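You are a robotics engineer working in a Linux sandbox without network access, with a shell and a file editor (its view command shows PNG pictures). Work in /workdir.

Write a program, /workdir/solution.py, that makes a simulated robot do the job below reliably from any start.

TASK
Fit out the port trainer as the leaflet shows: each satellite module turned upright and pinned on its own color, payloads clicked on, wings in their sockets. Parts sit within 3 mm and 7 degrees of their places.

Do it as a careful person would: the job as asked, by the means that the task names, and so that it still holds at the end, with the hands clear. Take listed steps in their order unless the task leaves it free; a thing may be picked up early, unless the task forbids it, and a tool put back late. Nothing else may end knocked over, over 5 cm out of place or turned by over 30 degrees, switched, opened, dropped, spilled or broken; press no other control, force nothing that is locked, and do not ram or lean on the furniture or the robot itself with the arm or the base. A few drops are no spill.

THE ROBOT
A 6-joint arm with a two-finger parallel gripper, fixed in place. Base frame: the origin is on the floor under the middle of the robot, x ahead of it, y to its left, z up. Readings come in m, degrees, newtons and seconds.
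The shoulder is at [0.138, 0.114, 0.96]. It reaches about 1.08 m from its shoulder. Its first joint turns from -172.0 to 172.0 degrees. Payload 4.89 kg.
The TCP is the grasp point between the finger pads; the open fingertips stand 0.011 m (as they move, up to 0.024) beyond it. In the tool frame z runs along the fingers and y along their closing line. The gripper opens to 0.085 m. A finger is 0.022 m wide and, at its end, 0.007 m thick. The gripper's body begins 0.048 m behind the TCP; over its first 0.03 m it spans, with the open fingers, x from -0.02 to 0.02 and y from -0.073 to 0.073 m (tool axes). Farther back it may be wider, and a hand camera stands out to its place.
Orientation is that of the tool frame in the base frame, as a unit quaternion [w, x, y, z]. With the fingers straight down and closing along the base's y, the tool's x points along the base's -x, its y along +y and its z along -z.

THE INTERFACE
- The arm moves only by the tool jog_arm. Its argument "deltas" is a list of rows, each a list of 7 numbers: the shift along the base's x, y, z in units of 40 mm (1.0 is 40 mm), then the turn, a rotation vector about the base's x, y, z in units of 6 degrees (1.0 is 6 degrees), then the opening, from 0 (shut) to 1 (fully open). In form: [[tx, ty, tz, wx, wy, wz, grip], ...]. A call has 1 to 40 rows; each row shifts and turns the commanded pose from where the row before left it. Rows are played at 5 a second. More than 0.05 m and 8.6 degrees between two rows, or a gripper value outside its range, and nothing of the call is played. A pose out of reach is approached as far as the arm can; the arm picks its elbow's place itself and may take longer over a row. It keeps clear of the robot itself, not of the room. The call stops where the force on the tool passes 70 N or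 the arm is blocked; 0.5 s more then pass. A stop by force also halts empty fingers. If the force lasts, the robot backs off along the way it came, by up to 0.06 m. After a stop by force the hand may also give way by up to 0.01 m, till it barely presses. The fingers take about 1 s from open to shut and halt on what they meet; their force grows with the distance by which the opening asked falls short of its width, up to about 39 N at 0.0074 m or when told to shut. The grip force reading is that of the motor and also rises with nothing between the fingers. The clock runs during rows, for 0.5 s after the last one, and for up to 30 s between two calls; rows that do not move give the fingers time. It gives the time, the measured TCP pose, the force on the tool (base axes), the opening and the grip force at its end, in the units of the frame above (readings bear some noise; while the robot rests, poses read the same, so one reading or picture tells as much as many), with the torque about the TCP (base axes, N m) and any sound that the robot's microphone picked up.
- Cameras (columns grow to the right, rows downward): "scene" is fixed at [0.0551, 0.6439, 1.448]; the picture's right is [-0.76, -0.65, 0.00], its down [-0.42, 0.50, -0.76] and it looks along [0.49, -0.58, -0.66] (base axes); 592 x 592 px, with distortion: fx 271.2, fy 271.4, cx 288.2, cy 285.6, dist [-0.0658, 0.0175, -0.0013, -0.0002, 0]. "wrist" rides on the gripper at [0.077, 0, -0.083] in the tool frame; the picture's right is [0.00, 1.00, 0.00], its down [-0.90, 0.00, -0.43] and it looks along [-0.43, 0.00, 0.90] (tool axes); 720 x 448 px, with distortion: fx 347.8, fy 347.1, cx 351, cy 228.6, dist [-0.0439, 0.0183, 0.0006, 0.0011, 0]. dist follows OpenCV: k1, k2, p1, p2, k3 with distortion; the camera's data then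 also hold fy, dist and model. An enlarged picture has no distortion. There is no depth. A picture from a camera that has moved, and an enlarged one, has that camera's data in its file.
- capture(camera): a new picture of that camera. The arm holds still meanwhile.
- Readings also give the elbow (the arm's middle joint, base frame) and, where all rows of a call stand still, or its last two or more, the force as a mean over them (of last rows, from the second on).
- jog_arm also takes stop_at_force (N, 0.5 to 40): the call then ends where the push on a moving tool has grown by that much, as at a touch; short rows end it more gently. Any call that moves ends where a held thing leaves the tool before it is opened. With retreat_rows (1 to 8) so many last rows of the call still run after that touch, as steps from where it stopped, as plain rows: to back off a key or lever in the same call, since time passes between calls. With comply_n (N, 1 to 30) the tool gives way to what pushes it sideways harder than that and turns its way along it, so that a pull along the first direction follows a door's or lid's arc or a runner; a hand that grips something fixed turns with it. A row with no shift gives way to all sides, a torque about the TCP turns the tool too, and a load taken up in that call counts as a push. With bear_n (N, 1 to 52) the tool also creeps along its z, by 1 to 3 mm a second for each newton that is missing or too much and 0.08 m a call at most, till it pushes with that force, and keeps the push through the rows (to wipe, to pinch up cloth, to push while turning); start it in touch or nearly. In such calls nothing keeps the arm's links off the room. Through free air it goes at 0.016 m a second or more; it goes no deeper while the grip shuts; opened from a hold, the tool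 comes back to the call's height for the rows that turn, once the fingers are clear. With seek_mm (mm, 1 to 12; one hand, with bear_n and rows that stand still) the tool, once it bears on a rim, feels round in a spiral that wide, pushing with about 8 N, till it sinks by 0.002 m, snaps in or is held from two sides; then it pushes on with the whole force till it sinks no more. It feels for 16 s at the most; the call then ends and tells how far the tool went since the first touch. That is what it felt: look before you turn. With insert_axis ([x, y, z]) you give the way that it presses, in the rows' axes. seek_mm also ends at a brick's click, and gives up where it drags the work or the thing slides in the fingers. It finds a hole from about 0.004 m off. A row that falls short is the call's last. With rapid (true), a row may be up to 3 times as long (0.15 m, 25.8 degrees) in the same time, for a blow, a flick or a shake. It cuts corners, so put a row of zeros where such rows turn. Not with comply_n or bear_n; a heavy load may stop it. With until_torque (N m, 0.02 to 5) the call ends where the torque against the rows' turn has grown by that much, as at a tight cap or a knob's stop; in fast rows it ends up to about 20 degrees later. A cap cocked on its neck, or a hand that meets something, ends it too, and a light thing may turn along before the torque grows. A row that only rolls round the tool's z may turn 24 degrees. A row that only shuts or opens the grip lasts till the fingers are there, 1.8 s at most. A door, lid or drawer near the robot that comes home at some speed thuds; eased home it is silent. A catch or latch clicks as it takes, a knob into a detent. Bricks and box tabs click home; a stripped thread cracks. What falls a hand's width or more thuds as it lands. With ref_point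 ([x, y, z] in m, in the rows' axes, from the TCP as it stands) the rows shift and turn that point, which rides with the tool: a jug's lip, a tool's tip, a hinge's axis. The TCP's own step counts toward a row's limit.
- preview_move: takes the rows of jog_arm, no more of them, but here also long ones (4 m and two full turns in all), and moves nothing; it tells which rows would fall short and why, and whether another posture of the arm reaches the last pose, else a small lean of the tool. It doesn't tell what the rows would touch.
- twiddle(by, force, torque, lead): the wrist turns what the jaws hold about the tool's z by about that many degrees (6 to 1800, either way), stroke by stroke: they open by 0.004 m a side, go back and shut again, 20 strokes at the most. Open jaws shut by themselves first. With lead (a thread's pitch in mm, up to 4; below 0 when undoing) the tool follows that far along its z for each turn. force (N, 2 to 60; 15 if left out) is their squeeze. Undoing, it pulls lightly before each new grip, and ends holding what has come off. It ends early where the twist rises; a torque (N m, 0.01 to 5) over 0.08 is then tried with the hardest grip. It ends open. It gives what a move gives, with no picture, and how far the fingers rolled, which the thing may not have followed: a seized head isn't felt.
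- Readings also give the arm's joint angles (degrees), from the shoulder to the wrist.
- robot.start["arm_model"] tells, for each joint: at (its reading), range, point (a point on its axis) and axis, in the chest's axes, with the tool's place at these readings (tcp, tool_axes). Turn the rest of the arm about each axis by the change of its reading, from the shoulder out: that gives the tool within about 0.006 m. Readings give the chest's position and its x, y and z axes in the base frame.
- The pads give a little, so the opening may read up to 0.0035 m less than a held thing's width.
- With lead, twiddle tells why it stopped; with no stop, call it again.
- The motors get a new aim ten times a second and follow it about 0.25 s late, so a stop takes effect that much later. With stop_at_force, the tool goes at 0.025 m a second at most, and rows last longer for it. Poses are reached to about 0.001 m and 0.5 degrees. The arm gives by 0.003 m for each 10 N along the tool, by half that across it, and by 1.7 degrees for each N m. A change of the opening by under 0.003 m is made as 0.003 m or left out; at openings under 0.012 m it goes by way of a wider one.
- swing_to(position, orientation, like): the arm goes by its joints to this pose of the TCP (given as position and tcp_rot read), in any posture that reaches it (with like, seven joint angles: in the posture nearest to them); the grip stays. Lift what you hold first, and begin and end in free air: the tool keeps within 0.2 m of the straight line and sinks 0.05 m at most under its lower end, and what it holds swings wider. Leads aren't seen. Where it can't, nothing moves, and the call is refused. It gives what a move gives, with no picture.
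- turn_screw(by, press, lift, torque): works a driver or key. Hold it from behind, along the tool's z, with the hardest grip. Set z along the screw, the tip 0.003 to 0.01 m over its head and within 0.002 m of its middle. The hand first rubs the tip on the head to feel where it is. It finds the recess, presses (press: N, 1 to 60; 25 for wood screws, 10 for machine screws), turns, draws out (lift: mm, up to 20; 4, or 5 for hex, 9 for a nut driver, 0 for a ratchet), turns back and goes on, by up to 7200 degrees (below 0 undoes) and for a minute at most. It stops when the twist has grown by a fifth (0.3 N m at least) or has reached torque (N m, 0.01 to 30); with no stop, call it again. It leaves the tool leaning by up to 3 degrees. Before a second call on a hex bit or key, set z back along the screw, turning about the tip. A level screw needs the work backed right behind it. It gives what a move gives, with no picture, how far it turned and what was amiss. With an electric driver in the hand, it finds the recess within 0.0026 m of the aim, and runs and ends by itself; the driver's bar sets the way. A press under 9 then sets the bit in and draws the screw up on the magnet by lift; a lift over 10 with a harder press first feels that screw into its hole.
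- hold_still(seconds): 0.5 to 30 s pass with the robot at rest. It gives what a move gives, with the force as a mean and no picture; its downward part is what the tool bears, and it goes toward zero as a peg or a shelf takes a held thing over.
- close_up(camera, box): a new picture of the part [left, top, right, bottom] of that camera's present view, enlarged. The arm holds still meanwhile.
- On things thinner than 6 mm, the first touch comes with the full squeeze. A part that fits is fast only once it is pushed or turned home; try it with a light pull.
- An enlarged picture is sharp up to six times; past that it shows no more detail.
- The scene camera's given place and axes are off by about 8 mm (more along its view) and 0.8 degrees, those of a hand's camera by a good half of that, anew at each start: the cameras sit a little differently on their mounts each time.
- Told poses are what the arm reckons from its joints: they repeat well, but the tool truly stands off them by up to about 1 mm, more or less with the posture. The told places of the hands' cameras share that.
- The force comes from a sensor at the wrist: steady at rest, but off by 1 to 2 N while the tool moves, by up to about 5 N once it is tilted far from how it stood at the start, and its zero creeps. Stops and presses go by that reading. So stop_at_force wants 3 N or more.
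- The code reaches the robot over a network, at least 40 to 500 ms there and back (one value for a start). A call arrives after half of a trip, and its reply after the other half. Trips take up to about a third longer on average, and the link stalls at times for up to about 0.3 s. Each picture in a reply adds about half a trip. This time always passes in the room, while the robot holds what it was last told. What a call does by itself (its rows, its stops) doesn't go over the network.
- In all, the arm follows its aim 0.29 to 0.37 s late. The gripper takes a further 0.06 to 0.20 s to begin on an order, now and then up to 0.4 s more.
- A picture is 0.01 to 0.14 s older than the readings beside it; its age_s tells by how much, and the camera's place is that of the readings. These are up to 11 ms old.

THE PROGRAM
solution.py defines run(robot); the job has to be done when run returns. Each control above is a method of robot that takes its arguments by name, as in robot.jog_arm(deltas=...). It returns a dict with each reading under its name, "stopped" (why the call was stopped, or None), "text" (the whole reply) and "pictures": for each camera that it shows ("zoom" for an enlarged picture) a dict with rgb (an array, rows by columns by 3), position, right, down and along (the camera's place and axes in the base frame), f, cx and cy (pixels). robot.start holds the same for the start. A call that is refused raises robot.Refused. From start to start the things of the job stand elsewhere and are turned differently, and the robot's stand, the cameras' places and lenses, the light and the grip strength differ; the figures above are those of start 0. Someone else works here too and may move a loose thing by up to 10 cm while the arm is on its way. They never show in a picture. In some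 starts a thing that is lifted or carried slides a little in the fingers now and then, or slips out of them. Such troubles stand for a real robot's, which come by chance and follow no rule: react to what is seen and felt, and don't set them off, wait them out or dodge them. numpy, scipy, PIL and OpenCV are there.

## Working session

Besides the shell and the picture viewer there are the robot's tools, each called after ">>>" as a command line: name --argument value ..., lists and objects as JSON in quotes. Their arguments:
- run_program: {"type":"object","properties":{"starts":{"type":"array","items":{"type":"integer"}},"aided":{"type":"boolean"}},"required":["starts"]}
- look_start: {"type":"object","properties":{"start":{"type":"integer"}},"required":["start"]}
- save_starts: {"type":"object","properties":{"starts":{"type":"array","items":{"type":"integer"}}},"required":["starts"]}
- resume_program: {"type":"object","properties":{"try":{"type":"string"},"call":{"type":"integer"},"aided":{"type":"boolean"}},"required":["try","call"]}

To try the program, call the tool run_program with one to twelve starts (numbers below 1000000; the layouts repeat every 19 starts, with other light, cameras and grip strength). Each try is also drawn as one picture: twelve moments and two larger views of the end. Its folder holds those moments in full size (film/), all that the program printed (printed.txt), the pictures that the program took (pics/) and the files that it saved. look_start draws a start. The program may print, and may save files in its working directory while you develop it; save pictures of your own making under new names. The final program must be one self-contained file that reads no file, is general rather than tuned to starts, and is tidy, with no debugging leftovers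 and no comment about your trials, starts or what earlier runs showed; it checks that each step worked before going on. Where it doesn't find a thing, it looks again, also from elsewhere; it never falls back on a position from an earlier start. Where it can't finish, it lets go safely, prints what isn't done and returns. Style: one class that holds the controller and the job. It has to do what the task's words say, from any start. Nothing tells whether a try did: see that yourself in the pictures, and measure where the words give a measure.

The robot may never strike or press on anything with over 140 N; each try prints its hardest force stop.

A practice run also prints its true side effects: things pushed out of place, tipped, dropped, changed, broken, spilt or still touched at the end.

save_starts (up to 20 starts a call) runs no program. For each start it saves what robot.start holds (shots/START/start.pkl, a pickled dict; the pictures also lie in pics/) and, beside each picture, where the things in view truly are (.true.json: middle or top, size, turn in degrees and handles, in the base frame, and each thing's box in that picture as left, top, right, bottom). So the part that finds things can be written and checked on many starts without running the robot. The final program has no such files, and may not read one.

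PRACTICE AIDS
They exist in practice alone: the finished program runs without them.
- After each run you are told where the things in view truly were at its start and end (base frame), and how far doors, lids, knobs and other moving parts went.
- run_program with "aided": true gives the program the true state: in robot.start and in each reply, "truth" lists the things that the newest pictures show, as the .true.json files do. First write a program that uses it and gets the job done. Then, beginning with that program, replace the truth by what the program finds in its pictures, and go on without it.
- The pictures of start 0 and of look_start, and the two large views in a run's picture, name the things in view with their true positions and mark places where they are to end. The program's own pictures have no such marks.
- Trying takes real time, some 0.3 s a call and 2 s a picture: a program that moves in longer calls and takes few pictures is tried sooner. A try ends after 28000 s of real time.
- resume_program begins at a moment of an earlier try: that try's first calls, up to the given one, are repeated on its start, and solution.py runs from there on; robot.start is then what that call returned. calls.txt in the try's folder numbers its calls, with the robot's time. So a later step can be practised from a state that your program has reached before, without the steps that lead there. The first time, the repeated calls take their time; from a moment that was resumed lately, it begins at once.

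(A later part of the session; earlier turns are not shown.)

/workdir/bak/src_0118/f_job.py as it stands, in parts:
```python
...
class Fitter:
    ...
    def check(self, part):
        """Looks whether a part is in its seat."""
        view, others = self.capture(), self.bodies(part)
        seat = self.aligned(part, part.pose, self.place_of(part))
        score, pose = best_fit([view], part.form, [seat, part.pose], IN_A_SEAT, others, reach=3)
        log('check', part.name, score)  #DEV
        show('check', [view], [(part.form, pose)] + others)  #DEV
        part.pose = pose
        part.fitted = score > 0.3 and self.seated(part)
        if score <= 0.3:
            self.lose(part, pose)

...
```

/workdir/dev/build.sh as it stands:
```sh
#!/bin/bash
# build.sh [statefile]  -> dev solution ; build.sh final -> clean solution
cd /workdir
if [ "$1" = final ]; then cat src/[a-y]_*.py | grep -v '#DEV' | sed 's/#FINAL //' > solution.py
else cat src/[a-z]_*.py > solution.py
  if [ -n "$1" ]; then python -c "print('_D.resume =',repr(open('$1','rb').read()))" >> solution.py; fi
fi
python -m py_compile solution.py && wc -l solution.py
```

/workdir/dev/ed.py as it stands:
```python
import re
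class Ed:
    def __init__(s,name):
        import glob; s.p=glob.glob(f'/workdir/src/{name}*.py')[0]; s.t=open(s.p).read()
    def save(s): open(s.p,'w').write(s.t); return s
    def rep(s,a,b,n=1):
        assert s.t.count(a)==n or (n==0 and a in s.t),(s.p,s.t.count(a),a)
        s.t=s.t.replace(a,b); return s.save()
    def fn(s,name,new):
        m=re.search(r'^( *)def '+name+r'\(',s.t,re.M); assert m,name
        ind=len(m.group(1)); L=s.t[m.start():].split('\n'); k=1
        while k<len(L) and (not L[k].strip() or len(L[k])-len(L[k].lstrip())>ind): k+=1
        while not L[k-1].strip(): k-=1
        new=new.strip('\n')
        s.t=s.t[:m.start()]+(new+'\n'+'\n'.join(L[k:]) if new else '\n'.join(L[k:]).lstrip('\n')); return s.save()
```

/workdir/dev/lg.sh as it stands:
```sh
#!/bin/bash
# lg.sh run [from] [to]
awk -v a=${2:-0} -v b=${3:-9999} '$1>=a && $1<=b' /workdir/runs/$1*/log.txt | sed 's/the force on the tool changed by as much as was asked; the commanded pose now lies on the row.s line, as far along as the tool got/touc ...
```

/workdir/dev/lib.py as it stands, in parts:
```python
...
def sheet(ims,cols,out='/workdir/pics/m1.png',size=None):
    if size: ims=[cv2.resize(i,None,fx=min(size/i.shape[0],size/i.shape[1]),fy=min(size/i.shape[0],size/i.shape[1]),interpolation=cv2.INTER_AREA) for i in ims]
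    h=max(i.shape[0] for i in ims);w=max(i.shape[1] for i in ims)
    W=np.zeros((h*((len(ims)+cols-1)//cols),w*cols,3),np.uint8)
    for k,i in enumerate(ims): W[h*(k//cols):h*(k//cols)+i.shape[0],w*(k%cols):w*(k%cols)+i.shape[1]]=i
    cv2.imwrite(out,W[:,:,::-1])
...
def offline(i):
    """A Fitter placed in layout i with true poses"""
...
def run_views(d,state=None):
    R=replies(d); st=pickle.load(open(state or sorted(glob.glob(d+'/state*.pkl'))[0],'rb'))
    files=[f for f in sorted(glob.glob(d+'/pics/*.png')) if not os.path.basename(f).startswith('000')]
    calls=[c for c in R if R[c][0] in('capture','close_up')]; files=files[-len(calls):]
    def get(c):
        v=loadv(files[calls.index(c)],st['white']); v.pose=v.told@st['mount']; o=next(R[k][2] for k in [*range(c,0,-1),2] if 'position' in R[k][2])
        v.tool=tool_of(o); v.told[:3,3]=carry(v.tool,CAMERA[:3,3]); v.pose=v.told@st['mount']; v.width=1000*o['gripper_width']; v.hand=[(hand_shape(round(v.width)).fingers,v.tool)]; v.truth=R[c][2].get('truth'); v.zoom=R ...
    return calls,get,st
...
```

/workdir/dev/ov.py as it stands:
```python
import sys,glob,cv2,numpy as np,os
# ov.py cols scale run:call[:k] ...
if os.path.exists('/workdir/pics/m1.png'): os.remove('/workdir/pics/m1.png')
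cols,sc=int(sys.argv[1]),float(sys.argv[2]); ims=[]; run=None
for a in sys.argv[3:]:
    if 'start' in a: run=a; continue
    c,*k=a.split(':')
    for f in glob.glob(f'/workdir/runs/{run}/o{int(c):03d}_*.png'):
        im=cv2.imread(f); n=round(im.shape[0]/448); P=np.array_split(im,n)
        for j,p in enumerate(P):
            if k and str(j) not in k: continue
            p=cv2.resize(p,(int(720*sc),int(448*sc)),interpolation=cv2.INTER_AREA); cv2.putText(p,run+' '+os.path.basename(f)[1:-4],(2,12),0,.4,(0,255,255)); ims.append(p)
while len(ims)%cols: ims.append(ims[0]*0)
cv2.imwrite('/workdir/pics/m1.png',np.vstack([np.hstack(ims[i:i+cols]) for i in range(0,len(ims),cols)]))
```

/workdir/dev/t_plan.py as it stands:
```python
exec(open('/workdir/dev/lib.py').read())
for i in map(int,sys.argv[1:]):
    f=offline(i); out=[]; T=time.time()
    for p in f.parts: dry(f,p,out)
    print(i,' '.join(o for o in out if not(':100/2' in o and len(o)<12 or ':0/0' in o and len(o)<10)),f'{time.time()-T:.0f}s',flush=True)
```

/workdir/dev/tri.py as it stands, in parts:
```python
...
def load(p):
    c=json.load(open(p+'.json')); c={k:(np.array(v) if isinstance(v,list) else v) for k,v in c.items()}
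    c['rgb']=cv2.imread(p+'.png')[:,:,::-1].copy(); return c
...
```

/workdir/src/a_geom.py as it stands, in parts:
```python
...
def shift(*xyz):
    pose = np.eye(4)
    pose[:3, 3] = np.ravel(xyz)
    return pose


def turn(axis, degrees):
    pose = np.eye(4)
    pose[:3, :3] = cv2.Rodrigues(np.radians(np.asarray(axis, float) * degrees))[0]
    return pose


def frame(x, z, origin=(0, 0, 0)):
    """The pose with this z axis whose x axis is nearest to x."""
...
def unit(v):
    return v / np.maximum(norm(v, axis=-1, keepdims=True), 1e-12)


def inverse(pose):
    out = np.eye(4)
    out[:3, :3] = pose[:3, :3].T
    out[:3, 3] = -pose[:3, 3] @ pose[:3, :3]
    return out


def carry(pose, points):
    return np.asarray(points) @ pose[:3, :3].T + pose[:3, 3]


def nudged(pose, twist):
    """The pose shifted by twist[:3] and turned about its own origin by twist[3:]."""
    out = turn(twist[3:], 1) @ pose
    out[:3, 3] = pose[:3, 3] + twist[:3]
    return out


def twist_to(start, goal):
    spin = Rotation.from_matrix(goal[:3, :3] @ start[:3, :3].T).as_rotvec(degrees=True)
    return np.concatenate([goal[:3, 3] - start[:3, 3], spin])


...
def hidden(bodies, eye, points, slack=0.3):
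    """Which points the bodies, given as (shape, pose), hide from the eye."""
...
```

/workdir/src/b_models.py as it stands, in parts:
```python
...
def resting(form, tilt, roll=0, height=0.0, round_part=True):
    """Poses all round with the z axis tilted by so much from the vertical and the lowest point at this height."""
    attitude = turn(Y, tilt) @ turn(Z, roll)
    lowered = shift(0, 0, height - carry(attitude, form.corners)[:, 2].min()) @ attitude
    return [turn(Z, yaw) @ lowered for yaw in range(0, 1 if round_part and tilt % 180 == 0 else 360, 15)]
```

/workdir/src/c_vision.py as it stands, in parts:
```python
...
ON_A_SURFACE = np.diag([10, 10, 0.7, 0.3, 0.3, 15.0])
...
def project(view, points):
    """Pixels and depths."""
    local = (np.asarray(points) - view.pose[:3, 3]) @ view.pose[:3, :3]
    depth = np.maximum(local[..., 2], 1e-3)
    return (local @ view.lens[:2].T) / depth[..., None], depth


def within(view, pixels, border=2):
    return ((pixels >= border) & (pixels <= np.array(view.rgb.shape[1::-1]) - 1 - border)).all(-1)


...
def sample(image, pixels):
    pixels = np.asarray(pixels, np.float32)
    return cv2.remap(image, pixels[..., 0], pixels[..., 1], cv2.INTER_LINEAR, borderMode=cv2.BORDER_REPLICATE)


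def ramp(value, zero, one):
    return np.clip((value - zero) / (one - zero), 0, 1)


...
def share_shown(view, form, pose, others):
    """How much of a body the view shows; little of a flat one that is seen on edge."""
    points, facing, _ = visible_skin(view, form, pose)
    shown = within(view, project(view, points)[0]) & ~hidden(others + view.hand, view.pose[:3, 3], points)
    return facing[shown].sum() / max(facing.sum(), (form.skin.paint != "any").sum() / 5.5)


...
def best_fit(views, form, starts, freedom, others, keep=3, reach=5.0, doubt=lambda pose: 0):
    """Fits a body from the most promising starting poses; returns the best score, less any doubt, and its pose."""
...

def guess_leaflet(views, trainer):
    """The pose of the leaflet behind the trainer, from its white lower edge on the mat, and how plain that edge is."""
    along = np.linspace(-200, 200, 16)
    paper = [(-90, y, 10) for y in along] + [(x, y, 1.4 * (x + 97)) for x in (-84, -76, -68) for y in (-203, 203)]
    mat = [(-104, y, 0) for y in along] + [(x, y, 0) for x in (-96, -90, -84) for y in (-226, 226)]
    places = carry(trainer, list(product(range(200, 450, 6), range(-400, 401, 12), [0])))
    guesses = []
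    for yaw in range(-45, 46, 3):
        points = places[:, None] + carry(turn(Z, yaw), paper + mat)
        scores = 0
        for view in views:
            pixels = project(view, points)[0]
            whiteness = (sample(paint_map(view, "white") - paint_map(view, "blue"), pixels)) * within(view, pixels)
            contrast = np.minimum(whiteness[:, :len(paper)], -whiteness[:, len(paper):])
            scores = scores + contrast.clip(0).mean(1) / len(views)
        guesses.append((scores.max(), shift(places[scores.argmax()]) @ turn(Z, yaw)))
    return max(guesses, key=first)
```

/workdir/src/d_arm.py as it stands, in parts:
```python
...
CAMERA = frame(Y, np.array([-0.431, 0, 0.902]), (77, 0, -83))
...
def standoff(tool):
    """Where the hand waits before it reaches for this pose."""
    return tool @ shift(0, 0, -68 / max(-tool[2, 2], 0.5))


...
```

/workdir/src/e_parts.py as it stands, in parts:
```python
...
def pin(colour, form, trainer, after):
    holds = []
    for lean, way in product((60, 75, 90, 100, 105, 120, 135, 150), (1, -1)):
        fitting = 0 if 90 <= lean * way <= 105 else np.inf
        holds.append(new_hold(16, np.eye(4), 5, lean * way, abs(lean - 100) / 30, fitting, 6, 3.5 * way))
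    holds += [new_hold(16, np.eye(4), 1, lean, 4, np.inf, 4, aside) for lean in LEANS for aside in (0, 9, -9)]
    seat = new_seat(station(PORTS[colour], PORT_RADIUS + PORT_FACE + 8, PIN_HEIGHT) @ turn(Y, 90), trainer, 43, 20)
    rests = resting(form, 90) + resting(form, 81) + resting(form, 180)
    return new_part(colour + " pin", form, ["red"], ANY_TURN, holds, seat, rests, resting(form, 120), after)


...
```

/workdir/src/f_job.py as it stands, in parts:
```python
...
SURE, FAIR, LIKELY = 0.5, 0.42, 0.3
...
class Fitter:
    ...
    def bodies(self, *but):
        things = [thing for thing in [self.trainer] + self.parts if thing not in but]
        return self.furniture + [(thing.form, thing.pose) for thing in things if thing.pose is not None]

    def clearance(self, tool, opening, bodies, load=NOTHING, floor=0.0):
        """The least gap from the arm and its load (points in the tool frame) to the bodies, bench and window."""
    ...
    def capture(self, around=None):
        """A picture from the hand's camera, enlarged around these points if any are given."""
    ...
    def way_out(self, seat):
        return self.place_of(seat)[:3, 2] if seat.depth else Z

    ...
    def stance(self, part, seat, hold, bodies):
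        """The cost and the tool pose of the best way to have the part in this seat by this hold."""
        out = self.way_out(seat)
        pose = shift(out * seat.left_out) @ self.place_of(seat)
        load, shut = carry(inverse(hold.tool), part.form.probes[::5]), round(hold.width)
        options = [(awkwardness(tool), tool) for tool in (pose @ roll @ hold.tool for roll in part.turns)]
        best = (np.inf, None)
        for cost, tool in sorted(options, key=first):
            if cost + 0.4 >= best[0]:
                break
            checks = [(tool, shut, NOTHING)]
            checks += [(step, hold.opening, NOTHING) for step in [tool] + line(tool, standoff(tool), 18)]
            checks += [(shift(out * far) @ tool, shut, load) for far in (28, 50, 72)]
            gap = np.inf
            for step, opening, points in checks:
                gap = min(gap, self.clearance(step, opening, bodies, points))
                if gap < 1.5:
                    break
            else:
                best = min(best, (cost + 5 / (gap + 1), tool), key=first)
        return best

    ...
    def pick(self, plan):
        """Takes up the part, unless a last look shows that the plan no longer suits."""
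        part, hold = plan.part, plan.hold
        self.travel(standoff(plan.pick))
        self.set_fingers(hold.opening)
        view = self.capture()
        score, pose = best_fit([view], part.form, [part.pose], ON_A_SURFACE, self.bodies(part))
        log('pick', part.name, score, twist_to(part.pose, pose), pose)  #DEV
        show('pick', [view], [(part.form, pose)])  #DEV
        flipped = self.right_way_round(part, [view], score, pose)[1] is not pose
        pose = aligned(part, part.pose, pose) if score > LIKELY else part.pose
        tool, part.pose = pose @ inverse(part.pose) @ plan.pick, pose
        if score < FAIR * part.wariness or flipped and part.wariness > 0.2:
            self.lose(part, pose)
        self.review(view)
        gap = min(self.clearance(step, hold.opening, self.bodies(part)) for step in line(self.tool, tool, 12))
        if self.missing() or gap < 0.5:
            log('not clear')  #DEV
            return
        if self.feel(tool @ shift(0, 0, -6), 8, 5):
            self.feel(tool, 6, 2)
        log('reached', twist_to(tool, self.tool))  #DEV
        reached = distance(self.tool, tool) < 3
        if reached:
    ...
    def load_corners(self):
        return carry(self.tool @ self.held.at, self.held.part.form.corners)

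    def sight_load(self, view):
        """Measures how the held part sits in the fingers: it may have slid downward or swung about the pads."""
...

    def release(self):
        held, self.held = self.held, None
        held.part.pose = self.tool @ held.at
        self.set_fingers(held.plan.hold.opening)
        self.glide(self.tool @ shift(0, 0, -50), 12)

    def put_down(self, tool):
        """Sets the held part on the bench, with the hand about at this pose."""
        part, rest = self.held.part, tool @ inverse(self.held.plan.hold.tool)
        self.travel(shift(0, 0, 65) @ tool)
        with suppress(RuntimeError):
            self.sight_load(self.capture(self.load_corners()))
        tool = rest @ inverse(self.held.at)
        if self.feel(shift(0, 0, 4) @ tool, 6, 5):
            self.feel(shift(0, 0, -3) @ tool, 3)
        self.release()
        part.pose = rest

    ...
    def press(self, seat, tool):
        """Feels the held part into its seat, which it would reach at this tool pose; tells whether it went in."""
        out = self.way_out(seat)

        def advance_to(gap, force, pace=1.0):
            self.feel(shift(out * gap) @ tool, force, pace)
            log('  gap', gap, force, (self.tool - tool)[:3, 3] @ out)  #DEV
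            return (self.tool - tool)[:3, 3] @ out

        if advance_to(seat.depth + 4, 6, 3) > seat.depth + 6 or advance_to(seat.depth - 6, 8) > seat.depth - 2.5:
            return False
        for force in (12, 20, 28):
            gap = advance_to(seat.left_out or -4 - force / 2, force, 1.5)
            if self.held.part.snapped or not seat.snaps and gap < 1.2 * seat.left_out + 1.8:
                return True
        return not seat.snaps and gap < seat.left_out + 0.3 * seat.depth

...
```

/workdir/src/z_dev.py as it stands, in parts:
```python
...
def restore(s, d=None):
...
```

```bash
cd /workdir && export OMP_NUM_THREADS=1 OPENBLAS_NUM_THREADS=1 && cat > dev/pinset.py <<'E'
exec(open('/workdir/dev/lib.py').read())
import re
def pinset(pattern,step=1):
    for d in sorted(glob.glob(pattern))[::step]:
        L=open(d+'/log.txt').read().split('\n')
        loads=[(int(m[1]),m[2]) for l in L if (m:=re.match(r'(\d+) \d+s load (\w+ pin) ',l))]
        calls,get,_=run_views(d)
        states=sorted(glob.glob(d+'/state*.pkl'))
        f=offline(0)
        for c,name in loads:
            st=pickle.load(open([s for s in states if int(s[-7:-4])<c][-1],'rb')); restore(f,st)
            v=get(c); f.tool=v.tool; f.width=v.width; p=next(p for p in f.parts if p.name==name); p.pose=None
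            th=[t for t in v.truth or [] if 'pin' in t['name'] and norm(np.array(t['centre'])*1000-v.tool[:3,3])<45]
            if not th: continue
            th=th[0]; cen=np.array(th['centre'])*1000; h=unit(np.cross(v.tool[:3,1],Z)); h*=np.sign(h@(v.tool[:3,3]-cen))
            tilt=th.get('tilt',0); z=h*np.sin(np.radians(tilt))+Z*np.cos(np.radians(tilt))
            true=frame(v.tool[:3,1],z,cen+21.5*z)
            at=inverse(v.tool)@true; at[1,3]=0
            yield d,c,f,p,v,at
E
cat > dev/t_pin.py <<'E'
exec(open('/workdir/dev/pinset.py').read())
log=lambda *a:None
rng=np.random.default_rng(1); E=[]; t0=time.time()
for d,c,f,p,v,at in pinset(sys.argv[1],int(sys.argv[2])):
    row=[]
    for tilt in (0,rng.uniform(4,14),-rng.uniform(4,14)):
        pads=at[:3,3]
        f.held=Record(part=p,at=shift(rng.normal(0,.7),0,rng.normal(0,.7))@shift(pads)@turn(Y,tilt)@shift(-pads)@at,down=-f.tool[2,:3])
        try: f.sight_load(v); e=(carry(f.tool@f.held.at,-49*Z)-carry(f.tool@at,-49*Z))[2]
        except RuntimeError: e=99
        row.append(e)
    E.append(row)
    if len(sys.argv)>3 and max(map(abs,row))>1.8: print(d[5:],c,np.array(row))
E=np.array(E); print(len(E),'median',np.median(E,0),'>1.8:',(abs(E)>1.8).sum(0),'>3:',(abs(E)>3).sum(0),'%.0fs'%(time.time()-t0))
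E
(python dev/t_pin.py 'runs/016_*' 2 & python dev/t_pin.py 'runs/014_*' 2; wait)
```

```text
69 median [ 0.23 -7.    0.31] >1.8: [ 1 47  6] >3: [ 0 46  5] 205sTraceback (most recent call last):
  File "/workdir/dev/t_pin.py", line 4, in <module>
    for d,c,f,p,v,at in pinset(sys.argv[1],int(sys.argv[2])):
                        ~~~~~~^^^^^^^^^^^^^^^^^^^^^^^^^^^^^^
  File "<string>", line 7, in pinset
  File "<string>", line 102, in run_views
IndexError: list index out of range
```

```bash
cd /workdir && export OMP_NUM_THREADS=1 OPENBLAS_NUM_THREADS=1 && sed -i 's/        calls,get,_=run_views(d)/        if not loads or not glob.glob(d+"\/state*.pkl"): continue\n        calls,get,_=run_views(d)/' dev/pinset.py && cat > dev/t_tip.py <<'E'
exec(open('/workdir/dev/pinset.py').read())
S=[]
for d,c,f,p,v,at in pinset('runs/01[346]_*',1):
    pose=v.tool@at
    lengths=np.arange(20,70,0.25); across=np.arange(-6,6.01,0.25)
    side=unit(np.cross(pose[:3,2],pose[:3,3]-v.pose[:3,3]))
    g=pose[:3,3]-lengths[:,None,None]*pose[:3,2]+across[:,None]*side
    px=project(v,g)[0]
    S.append((d[5:],c,sample(v.rgb,px),within(v,px)[:,24]))
pickle.dump(S,open('dev/strips.pkl','wb')); print(len(S))
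sheet([np.pad(s[2].astype(np.uint8),((0,4),(0,2),(0,0))) for s in S[::2]][:128],32)
E
python dev/t_tip.py
```

```text
305
```

View /workdir/pics/m1.png

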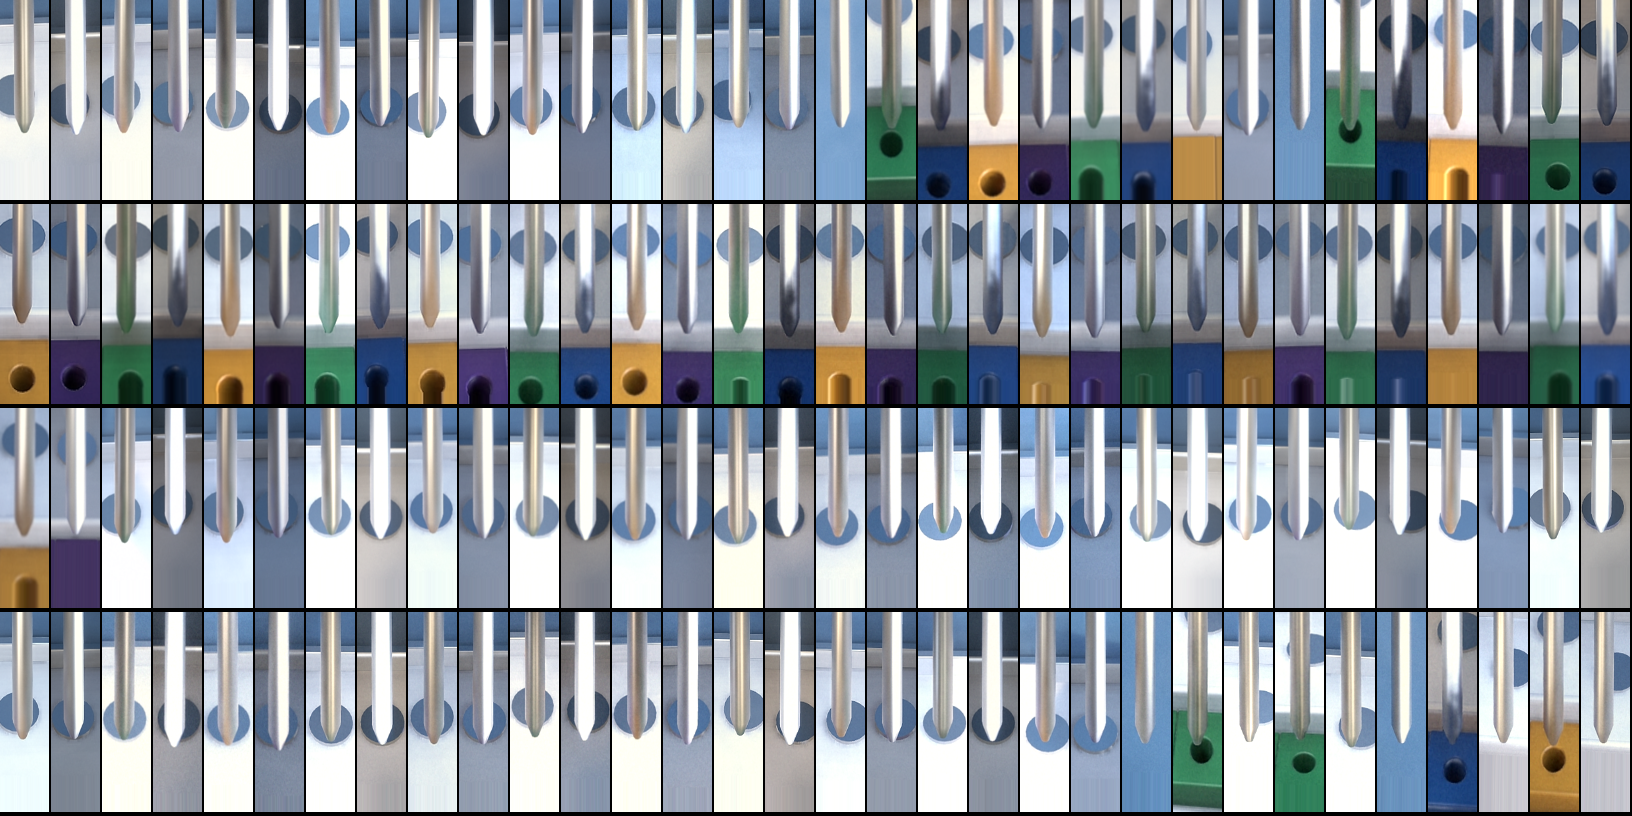

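```bash
cd /workdir && export OMP_NUM_THREADS=1 OPENBLAS_NUM_THREADS=1 && cat > dev/t_tip2.py <<'E'
exec(open('/workdir/dev/lib.py').read())
S=pickle.load(open('dev/strips.pkl','rb'))
lengths=np.arange(20,70,0.25)
def det(strip,k,thr,pen,blur):
    s=cv2.GaussianBlur(strip[:,10:39],(0,0),blur)
    along,across=norm(np.gradient(s,axis=(0,1)),axis=-1)
    e=(across-k*along).max(1)
    return lengths[np.argmax(np.cumsum(np.where(e>thr,1,-pen)))]
best=[]
for k,thr,pen,blur in product((1,1.5,2),(1,1.5,2.5,4),(4,10,25),(0.8,1.3)):
    r=np.array([det(s[2],k,thr,pen,blur) for s in S]); e=r-np.median(r)
    best.append(((abs(e)>2).sum(),(e<-3).sum(),(e>3).sum(),k,thr,pen,blur,np.median(r)))
for b in sorted(best)[:12]: print(*b)
b=sorted(best)[0]; r=np.array([det(s[2],*b[3:7]) for s in S]); ims=[]
for s,x in zip(S,r):
    if abs(x-np.median(r))>2:
        im=s[2].astype(np.uint8).copy(); im[int((x-20)*4),:8]=(255,0,0); ims.append(cv2.resize(im,None,fx=2,fy=2)); print(s[:2],x)
sheet(ims,12)
E
python dev/t_tip2.py
```

```text
14 1 3 1.5 2.5 25 0.8 52.25
14 1 4 1 4 25 1.3 52.25
14 1 5 1 4 25 0.8 52.25
14 2 3 1.5 4 10 0.8 52.25
14 2 3 1.5 4 25 0.8 52.25
15 1 2 1.5 2.5 10 1.3 52.25
15 1 2 1.5 2.5 25 1.3 52.25
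16 1 5 1.5 2.5 10 0.8 52.25
16 1 6 1 4 10 1.3 52.25
16 1 7 1 4 10 0.8 52.25
17 2 3 2 2.5 10 0.8 52.25
17 2 3 2 2.5 25 0.8 52.25
('013_start15', 204) 55.0
('013_start16', 125) 54.5
('013_start5', 181) 50.0
('013_start5', 183) 49.5
('013_start6', 111) 49.75
('014_start20', 181) 69.75
('014_start23', 129) 55.0
('014_start37', 114) 49.5
('016_start26', 252) 54.5
('016_start26', 255) 54.5
('016_start29', 180) 48.0
('016_start34', 313) 55.75
('016_start34', 347) 50.0
('016_start34', 445) 56.75
```

View /workdir/pics/m1.png

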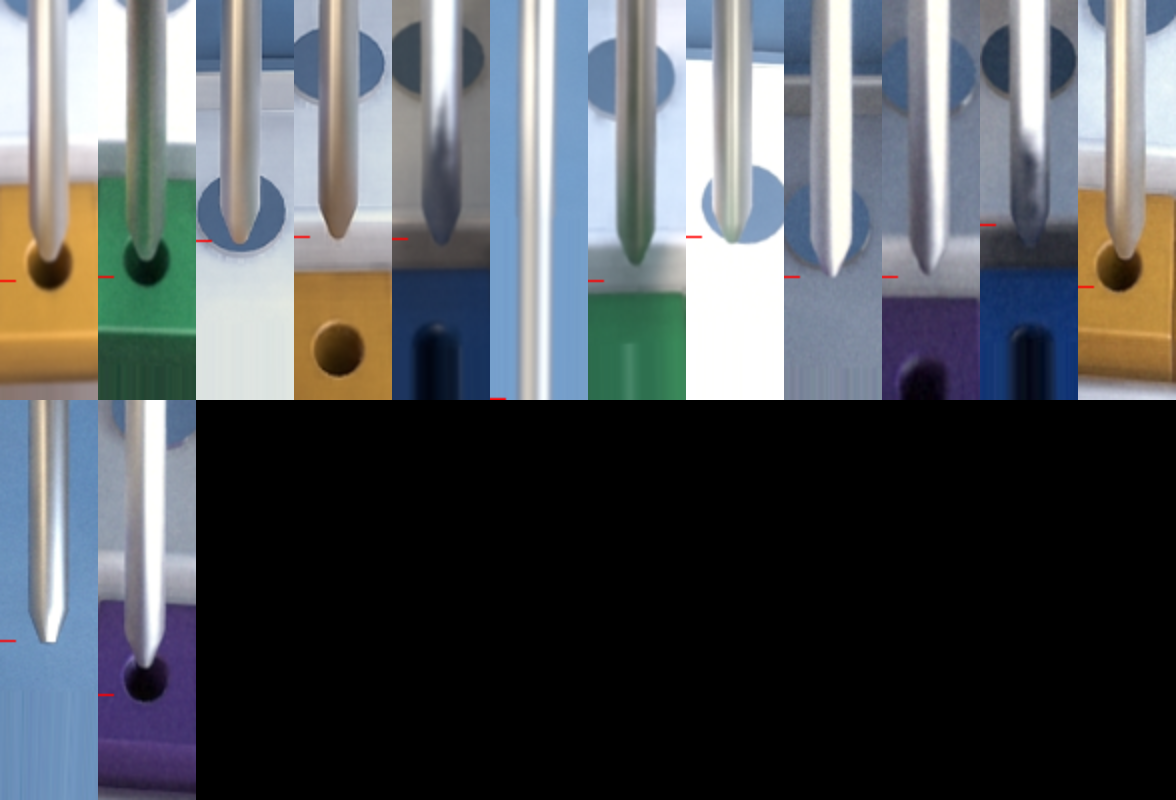

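```bash
cd /workdir && export OMP_NUM_THREADS=1 OPENBLAS_NUM_THREADS=1 && for g in "10 8" "6 8" "2 8"; do echo "gap $g:"; grep -h "gap $g " runs/01[346]_*/log.txt | awk '{print int($NF)}' | sort -n | uniq -c | tr '\n' ';' | tr -s ' '; echo; done
python - <<'E'
exec(open('dev/ed.py').read())
Ed('e_').rep("resting(form, 90) + resting(form, 81) + resting(form, 180)","resting(form, 90) + resting(form, 180)")
Ed('c_').rep('''def guess_leaflet(''','''def shaft_end(view, pose):
    """The pixel at which the shaft of a pin is seen to end, on following it from the head."""
    axis = carry(pose, np.outer(np.arange(20, 70, 0.25), -Z))
    side = unit(np.cross(pose[:3, 2], pose[:3, 3] - view.pose[:3, 3]))
    strip = sample(view.rgb, project(view, axis[:, None] + np.outer(np.linspace(-3.5, 3.5, 29), side))[0])
    along, across = norm(np.gradient(cv2.GaussianBlur(strip, (0, 0), 1.1), axis=(0, 1)), axis=-1)
    striped = (across - 1.5 * along).max(1) > 2.5
    return project(view, axis[np.argmax(np.cumsum(np.where(striped, 1, -15)))])[0]


def guess_leaflet(''')
e=Ed('f_')
e.rep('''    def release(self):''','''    def sight_pin(self):
        """Measures how a held pin sits in the fingers; its swing shows best by where its shaft ends."""
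        held = self.held
        view = self.capture(np.vstack([self.load_corners(), carry(self.tool @ held.at, -65 * Z)]))
        self.sight_load(view)
        end = shaft_end(view, self.tool @ held.at)
        swings = [nudged(held.at, [0, 0, 0, 0, tilt, 0]) for tilt in range(-25, 26)]
        held.at = min(swings, key=lambda at: norm(project(view, carry(self.tool @ at, -52 * Z))[0] - end))
        self.sight_load(view)

    def release(self):''')
e.rep('''            self.sight_load(self.capture(self.load_corners()))
            tool = place @''','''            self.sight_pin()
            tool = place @''')
e.rep('''        out = self.way_out(seat)

        def advance_to''','''        out, entered = self.way_out(seat), min(seat.depth - 2.5, 0.75 * seat.depth)

        def advance_to''')
e.rep("advance_to(seat.depth - 6, 8) > seat.depth - 2.5","advance_to(entered - 3.5, 8) > entered")
E
cat > dev/t_pin.py <<'E'
exec(open('/workdir/dev/pinset.py').read())
log=lambda *a:None
rng=np.random.default_rng(1); E=[]; t0=time.time()
for d,c,f,p,v,at in pinset(sys.argv[1],int(sys.argv[2])):
    if not 818<carry(v.tool@at,0*Z)[2]<835: continue
    row=[]; f.capture=lambda a:v
    for tilt in (0,rng.uniform(4,14),-rng.uniform(4,14)):
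        pads=at[:3,3]
        f.held=Record(part=p,at=shift(rng.normal(0,.7),0,rng.normal(0,.7))@shift(pads)@turn(Y,tilt)@shift(-pads)@at,down=-f.tool[2,:3])
        try: f.sight_pin(); e=(carry(f.tool@f.held.at,-49*Z)-carry(f.tool@at,-49*Z))[2]
        except RuntimeError: e=99
        row.append(e)
    E.append(row)
    if len(sys.argv)>3 and max(map(abs,row))>1.8: print(d[5:],c,np.array(row))
E=np.array(E); print(len(E),'median',np.median(E,0),'>1.8:',(abs(E)>1.8).sum(0),'>3:',(abs(E)>3).sum(0),'%.0fs'%(time.time()-t0))
E
(python dev/t_pin.py 'runs/016_*' 1 v & python dev/t_pin.py 'runs/014_*' 1 v; wait)
```

```text
gap 10 8:
 3 8; 64 9; 67 10; 6 11; 5 12; 1 13; 1 14;
gap 6 8:
 1 4; 28 5; 36 6; 5 7;
gap 2 8:
 49 1; 52 2; 3 3;
014_start24 111 [-0.7  -3.37 -0.75]
014_start25 130 [ 0.26 -2.12 -0.03]
44 median [-0.05 -0.16 -0.09] >1.8: [0 2 0] >3: [0 1 0] 155s
016_start34 134 [-0.82 -2.48 -1.86]
52 median [0.09 0.03 0.16] >1.8: [0 1 1] >3: [0 0 0] 181s
```

```bash
cd /workdir && W=120 dev/lg.sh 016_start44 150 225 | grep -vE "gap|host" | head -50; ls runs/016_start44 | grep -E "^o1[5-9]"
```

```text
154 441s    reply stopped in row 11: touch [] [0.6 1.8 -0.3]
154 441s pushed [0.1 0.3 -0.4 0.6 -0.1 0.1]
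157 446s check blue pin 0.99 [0.1 0.3 0.3]
157 446s plan telescope 1.31 lean 0 23 0 [-54.3 34.7 100.5 135.3 90.0 91.6] [-62.2 36.5 97.2 133.7 90.0 -2.2]
160 464s pick telescope 0.00 [-0.7 0.5 0 0 0 0.1] <[528.5 -423.8 740.5] z(0,112) x-6>
160 464s not clear
167 481s study telescope [[0.5 <[529.0 -424.3 740.6] z(0,98) x0>] [0 <[645.1 -439.0 862.2] z(0,162) x-90>]] [[0.5 <[529.
167 481s plan telescope 1.11 lean 0 23 0 [-54.3 34.7 100.6 135.4 90.0 95.5] [-62.2 36.5 97.2 133.7 90.0 -2.2]
170 510s pick telescope 0.00 [-0.5 0.6 0 0 0 0.6] <[528.5 -423.6 740.7] z(0,98) x1>
170 510s not clear
177 527s study telescope [[0.5 <[529.2 -424.2 740.6] z(0,118) x-4>] [0 <[644.9 -438.8 862.5] z(0,101) x-90>]] [[0.5 <[52
177 527s plan telescope 1.33 lean -15 23 0 [-60.4 33.7 104.7 139.5 75.0 -86.0] [-62.5 34.4 108.9 158.3 89.4 -2.4]
180 550s pick telescope 0.55 [-0.3 0.4 0.4 0 0 0.4] <[528.9 -423.8 741.0] z(0,72) x-4>
182 556s reached [-0.3 -0.7 -0.1 0 -0.1 -0.3]
183 558s width 22.70
186 564s load telescope 0.71 [-0.5 -0.8 0.2 -0.3 -0.1 0.2] 22.70
188 570s    reply stopped in row 6: touch [] [-0.2 -0.2 0]
190 574s plan gold pin 2.86 lean 100 16 43 [-73.9 52.9 73.2 132.1 70.6 -72.5] [-50.5 32.3 97.8 128.4 99.9 -80.3]
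193 580s pick gold pin 0.81 [0.8 0.2 -0.6 0 0.2 0.3] <[492.3 -688.8 750.4] z(120,180) x-0>
195 586s reached [-0.9 0.3 0.6 -0.1 0 0.2]
196 587s width 16.00
199 593s load gold pin 0.90 [-0.1 -0.2 -0.9 0 0.3 0.3] 16.00
202 598s load gold pin 0.84 [0 -0.1 0 0.1 -0.1 -0.2] 16.00
212 621s    reply stopped in row 12: touch [] [-1.4 -0.8 -0.2]
212 621s pushed [0 0.3 0.4 -0.5 0.2 -0.4]
215 626s check gold pin 0.96 [0.5 0.2 0.3]
215 626s plan purple pin 2.86 lean 100 16 43 [-74.7 56.8 65.2 127.7 70.5 -73.2] [-44.3 25.4 106.9 122.5 92.4 -14.0]
218 632s pick purple pin 0.78 [0.6 0.1 -0.8 0 0.2 0.4] <[492.3 -724.8 750.7] z(120,180) x-0>
220 638s reached [-0.2 -0.4 -0.5 -0.2 0.2 0]
221 640s width 16.00
224 648s load purple pin 0.76 [-0.5 -0.8 -0.6 0.1 0 -0.5] 16.00
o157_check.png
o160_pick.png
o167_study.png
o170_pick.png
o177_study.png
o180_pick.png
o186_load.png
o193_pick.png
o199_load.png
```

```bash
cd /workdir && export OMP_NUM_THREADS=1 && python dev/ov.py 3 0.75 016_start44 160 180 167:0 167:1 167:2 186; grep -B3 -A6 -hE "gap 10 8 1[234]" runs/01[346]_*/log.txt | cut -c1-75 | grep -v reply | head -50
```

```text
68 205s host 0.88 [-0.7 0.5 0.4 -0.0 0.0 0.0]
69 208s   gap 20 6 20.55
70 212s   gap 10 8 13.45
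71 213s   gap -10.00 12 13.45
72 216s   gap -14.00 20 13.45
73 218s   gap -18.00 28 13.45
--
75 220s load again 0.40 [0.1 -0.2 0.9 0.4 0.9 -0.1]
75 220s host 0.82 [-1.0 0.6 0.7 -0.0 0.0 0.0]
76 223s   gap 20 6 20.43
77 226s   gap 10 8 12.63
78 228s   gap -10.00 12 12.63
79 230s   gap -14.00 20 12.43
80 233s   gap -18.00 28 12.53
--
82 234s load again 0.47 [-0.4 -0.1 0.2 -0.0 -0.2 -0.1]
82 234s host 0.85 [-0.5 0.6 0.5 -0.0 0.0 0.0]
83 237s   gap 20 6 20.06
84 240s   gap 10 8 12.36
85 242s   gap -10.00 12 12.36
86 244s   gap -14.00 20 12.36
87 247s   gap -18.00 28 12.36
--
89 249s load again 0.33 [0.7 0.1 -0.1 0.1 0.7 0.3]
89 249s host 0.76 [-0.8 0.4 0.6 -0.0 0.0 0.0]
90 252s   gap 20 6 20.05
91 255s   gap 10 8 12.45
92 257s   gap -10.00 12 12.45
93 259s   gap -14.00 20 12.45
94 262s   gap -18.00 28 12.45
--
96 263s load again 0.45 [-0.8 -0.2 0.2 0.1 -0.9 -0.2]
96 263s host 0.86 [-0.3 0.5 0.4 -0.0 0.0 0.0]
97 266s   gap 20 6 20.16
98 269s   gap 10 8 12.46
99 271s   gap -10.00 12 12.36
100 273s   gap -14.00 20 12.36
101 276s   gap -18.00 28 12.46
--
82 264s load again 0.40 [0.5 -0.2 2.1 -0.3 3.2 0.2]
82 264s host 0.85 [-0.5 0.2 0.7 -0.0 -0.0 -0.1]
83 268s   gap 20 6 20.36
84 271s   gap 10 8 12.36
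85 273s   gap -10.00 12 12.36
86 276s   gap -14.00 20 12.06
87 279s   gap -18.00 28 10.66
--
69 218s host 0.94 [-0.3 -0.2 0.2 -0.1 0.0 -0.1]
70 222s   gap 20 6 19.94
71 224s   gap 10 8 14.14
```

View /workdir/pics/m1.png

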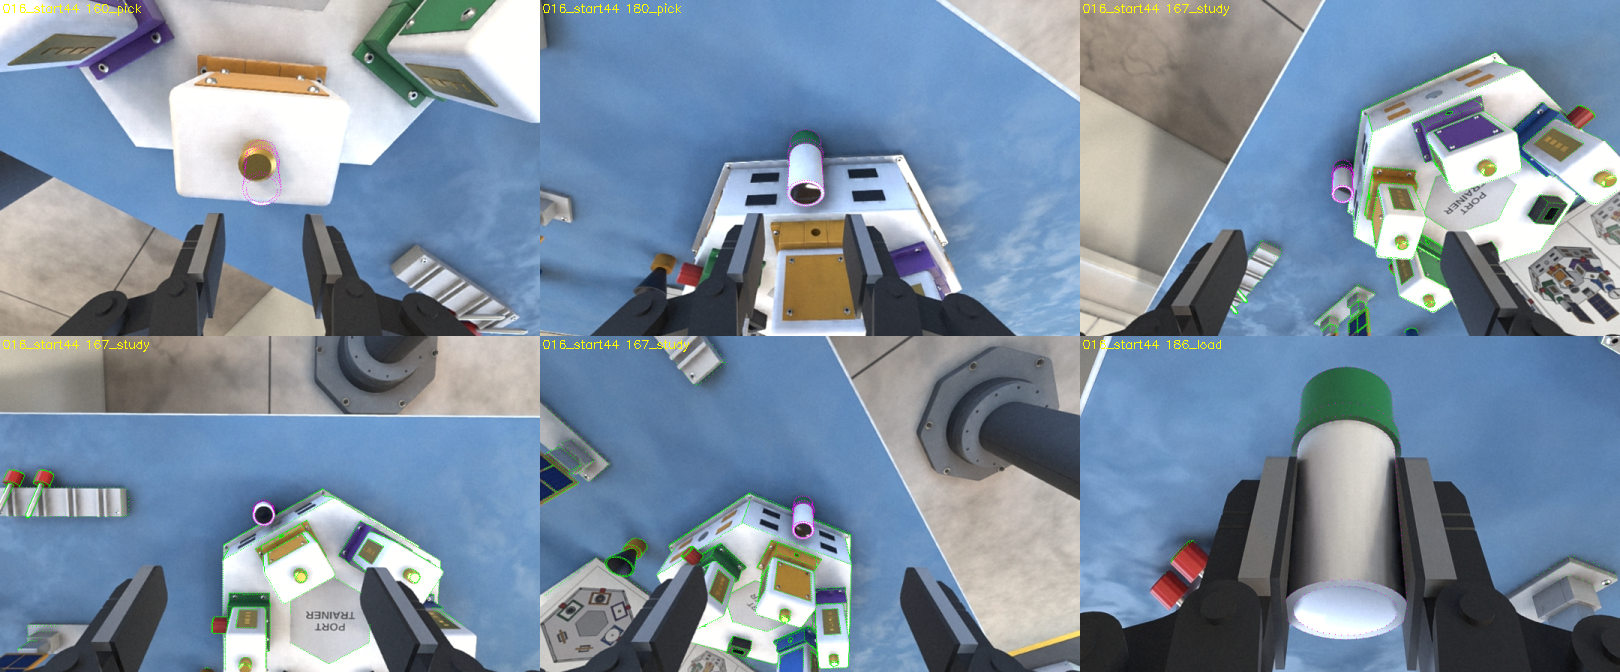

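```bash
cd /workdir && export OMP_NUM_THREADS=1 OPENBLAS_NUM_THREADS=1 && python - <<'E'
exec(open('dev/ed.py').read())
e=Ed('f_')
e.rep('''                best = min(best, (cost + 5 / (gap + 1), tool), key=first)''','''                eye, middle = carry(standoff(tool), CAMERA[:3, 3]), carry(pose, [part.form.middle])
                unseen = not seat.depth and hidden(bodies, eye, middle)[0]
                best = min(best, (cost + 5 / (gap + 1) + 3 * unseen, tool), key=first)''')
e.rep('''        view = self.capture()
        score, pose = best_fit([view], part.form, [part.pose], ON_A_SURFACE, self.bodies(part))
''','''        view, others = self.capture(), self.bodies(part)
        expected = FAIR * part.wariness * ramp(share_shown(view, part.form, part.pose, others), 0.2, 0.5)
        score, pose = best_fit([view], part.form, [part.pose], ON_A_SURFACE, others)
''')
e.rep("log('pick', part.name, score, twist_to(part.pose, pose), pose)","log('pick', part.name, score, twist_to(part.pose, pose), pose, expected)")
e.rep("if score < FAIR * part.wariness or flipped","if score < expected or flipped")
e.rep("self.clearance(step, hold.opening, self.bodies(part)) for step","self.clearance(step, hold.opening, others) for step")
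E
cat > /tmp/share.py <<'E'
exec(open('/workdir/dev/lib.py').read())
import re,collections
C=collections.defaultdict(list)
for d in sorted(glob.glob('runs/016_start*/')):
    d=d[:-1]; L=open(d+'/log.txt').read().split('\n'); calls,get,_=run_views(d); states=sorted(glob.glob(d+'/state*.pkl')); f=offline(0)
    for l in L:
        m=re.match(r'(\d+) \d+s pick (\D+) (\d\S+)',l)
        if not m: continue
        c=int(m[1]); restore(f,pickle.load(open([s for s in states if int(s[-7:-4])<c][-1],'rb'))); p=next(p for p in f.parts if p.name==m[2])
        if p.pose is not None: C[m[2].split()[-1]].append((round(share_shown(get(c),p.form,p.pose,f.bodies(p)),2),float(m[3])))
for k,v in C.items(): print(k,len(v),[(float(a),b) for a,b in sorted(v)[:5]],'scores',sorted(b for a,b in v)[:8])
E
(python /tmp/share.py & python dev/t_plan.py 6 15 3 2>&1 | cut -c1-330; wait)
```

```text
module 72 [(0.9, 0.81), (1.0, 0.0), (1.0, 0.46), (1.0, 0.54), (1.0, 0.68)] scores [0.0, 0.46, 0.54, 0.68, 0.78, 0.79, 0.79, 0.79]
pin 56 [(1.0, 0.68), (1.0, 0.71), (1.0, 0.72), (1.0, 0.72), (1.0, 0.73)] scores [0.68, 0.71, 0.72, 0.72, 0.73, 0.74, 0.74, 0.74]
telescope 15 [(0.03, 0.0), (0.62, 0.76), (0.62, 0.83), (0.63, 0.8), (0.64, 0.72)] scores [0.0, 0.55, 0.72, 0.74, 0.76, 0.8, 0.8, 0.8]
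thruster 13 [(1.0, 0.53), (1.0, 0.6), (1.0, 0.61), (1.0, 0.72), (1.0, 0.73)] scores [0.53, 0.6, 0.61, 0.72, 0.73, 0.74, 0.76, 0.79]
dish 13 [(1.0, 0.0), (1.0, 0.93), (1.0, 0.93), (1.0, 0.96), (1.0, 0.97)] scores [0.0, 0.93, 0.93, 0.96, 0.97, 0.98, 0.99, 1.0]
wing 24 [(0.94, 0.84), (0.94, 0.85), (0.95, 0.85), (0.95, 0.88), (0.97, 0.87)] scores [0.84, 0.85, 0.85, 0.86, 0.87, 0.87, 0.87, 0.87]
6 grm:-45/2.8 blm>:90/6.7(4s) blm:-30/2.5 gom:-30/2.9 pum:-45/2.8 grp:100/3.0 tet>:15/1.1(11s) did:-30/1.8 riw:-30/2.1 27s
15 grm>:-90/6.8 grm:-30/2.7 blm>:90/6.9(4s) blm:-30/2.8 gom:-45/3.4 pum:-75/4.2 17s
3 grm>:-90/7.0 grm:-45/2.9 blm:-45/3.8 gom:-45/3.7 pum:-75/4.4 12s
```

```bash
cd /workdir && rm -rf bak/src_ok4 && cp -r src bak/src_ok4 && dev/build.sh && python -c "import ast;ast.parse(open('solution.py').read())"
```

```text
1716 solution.py
```

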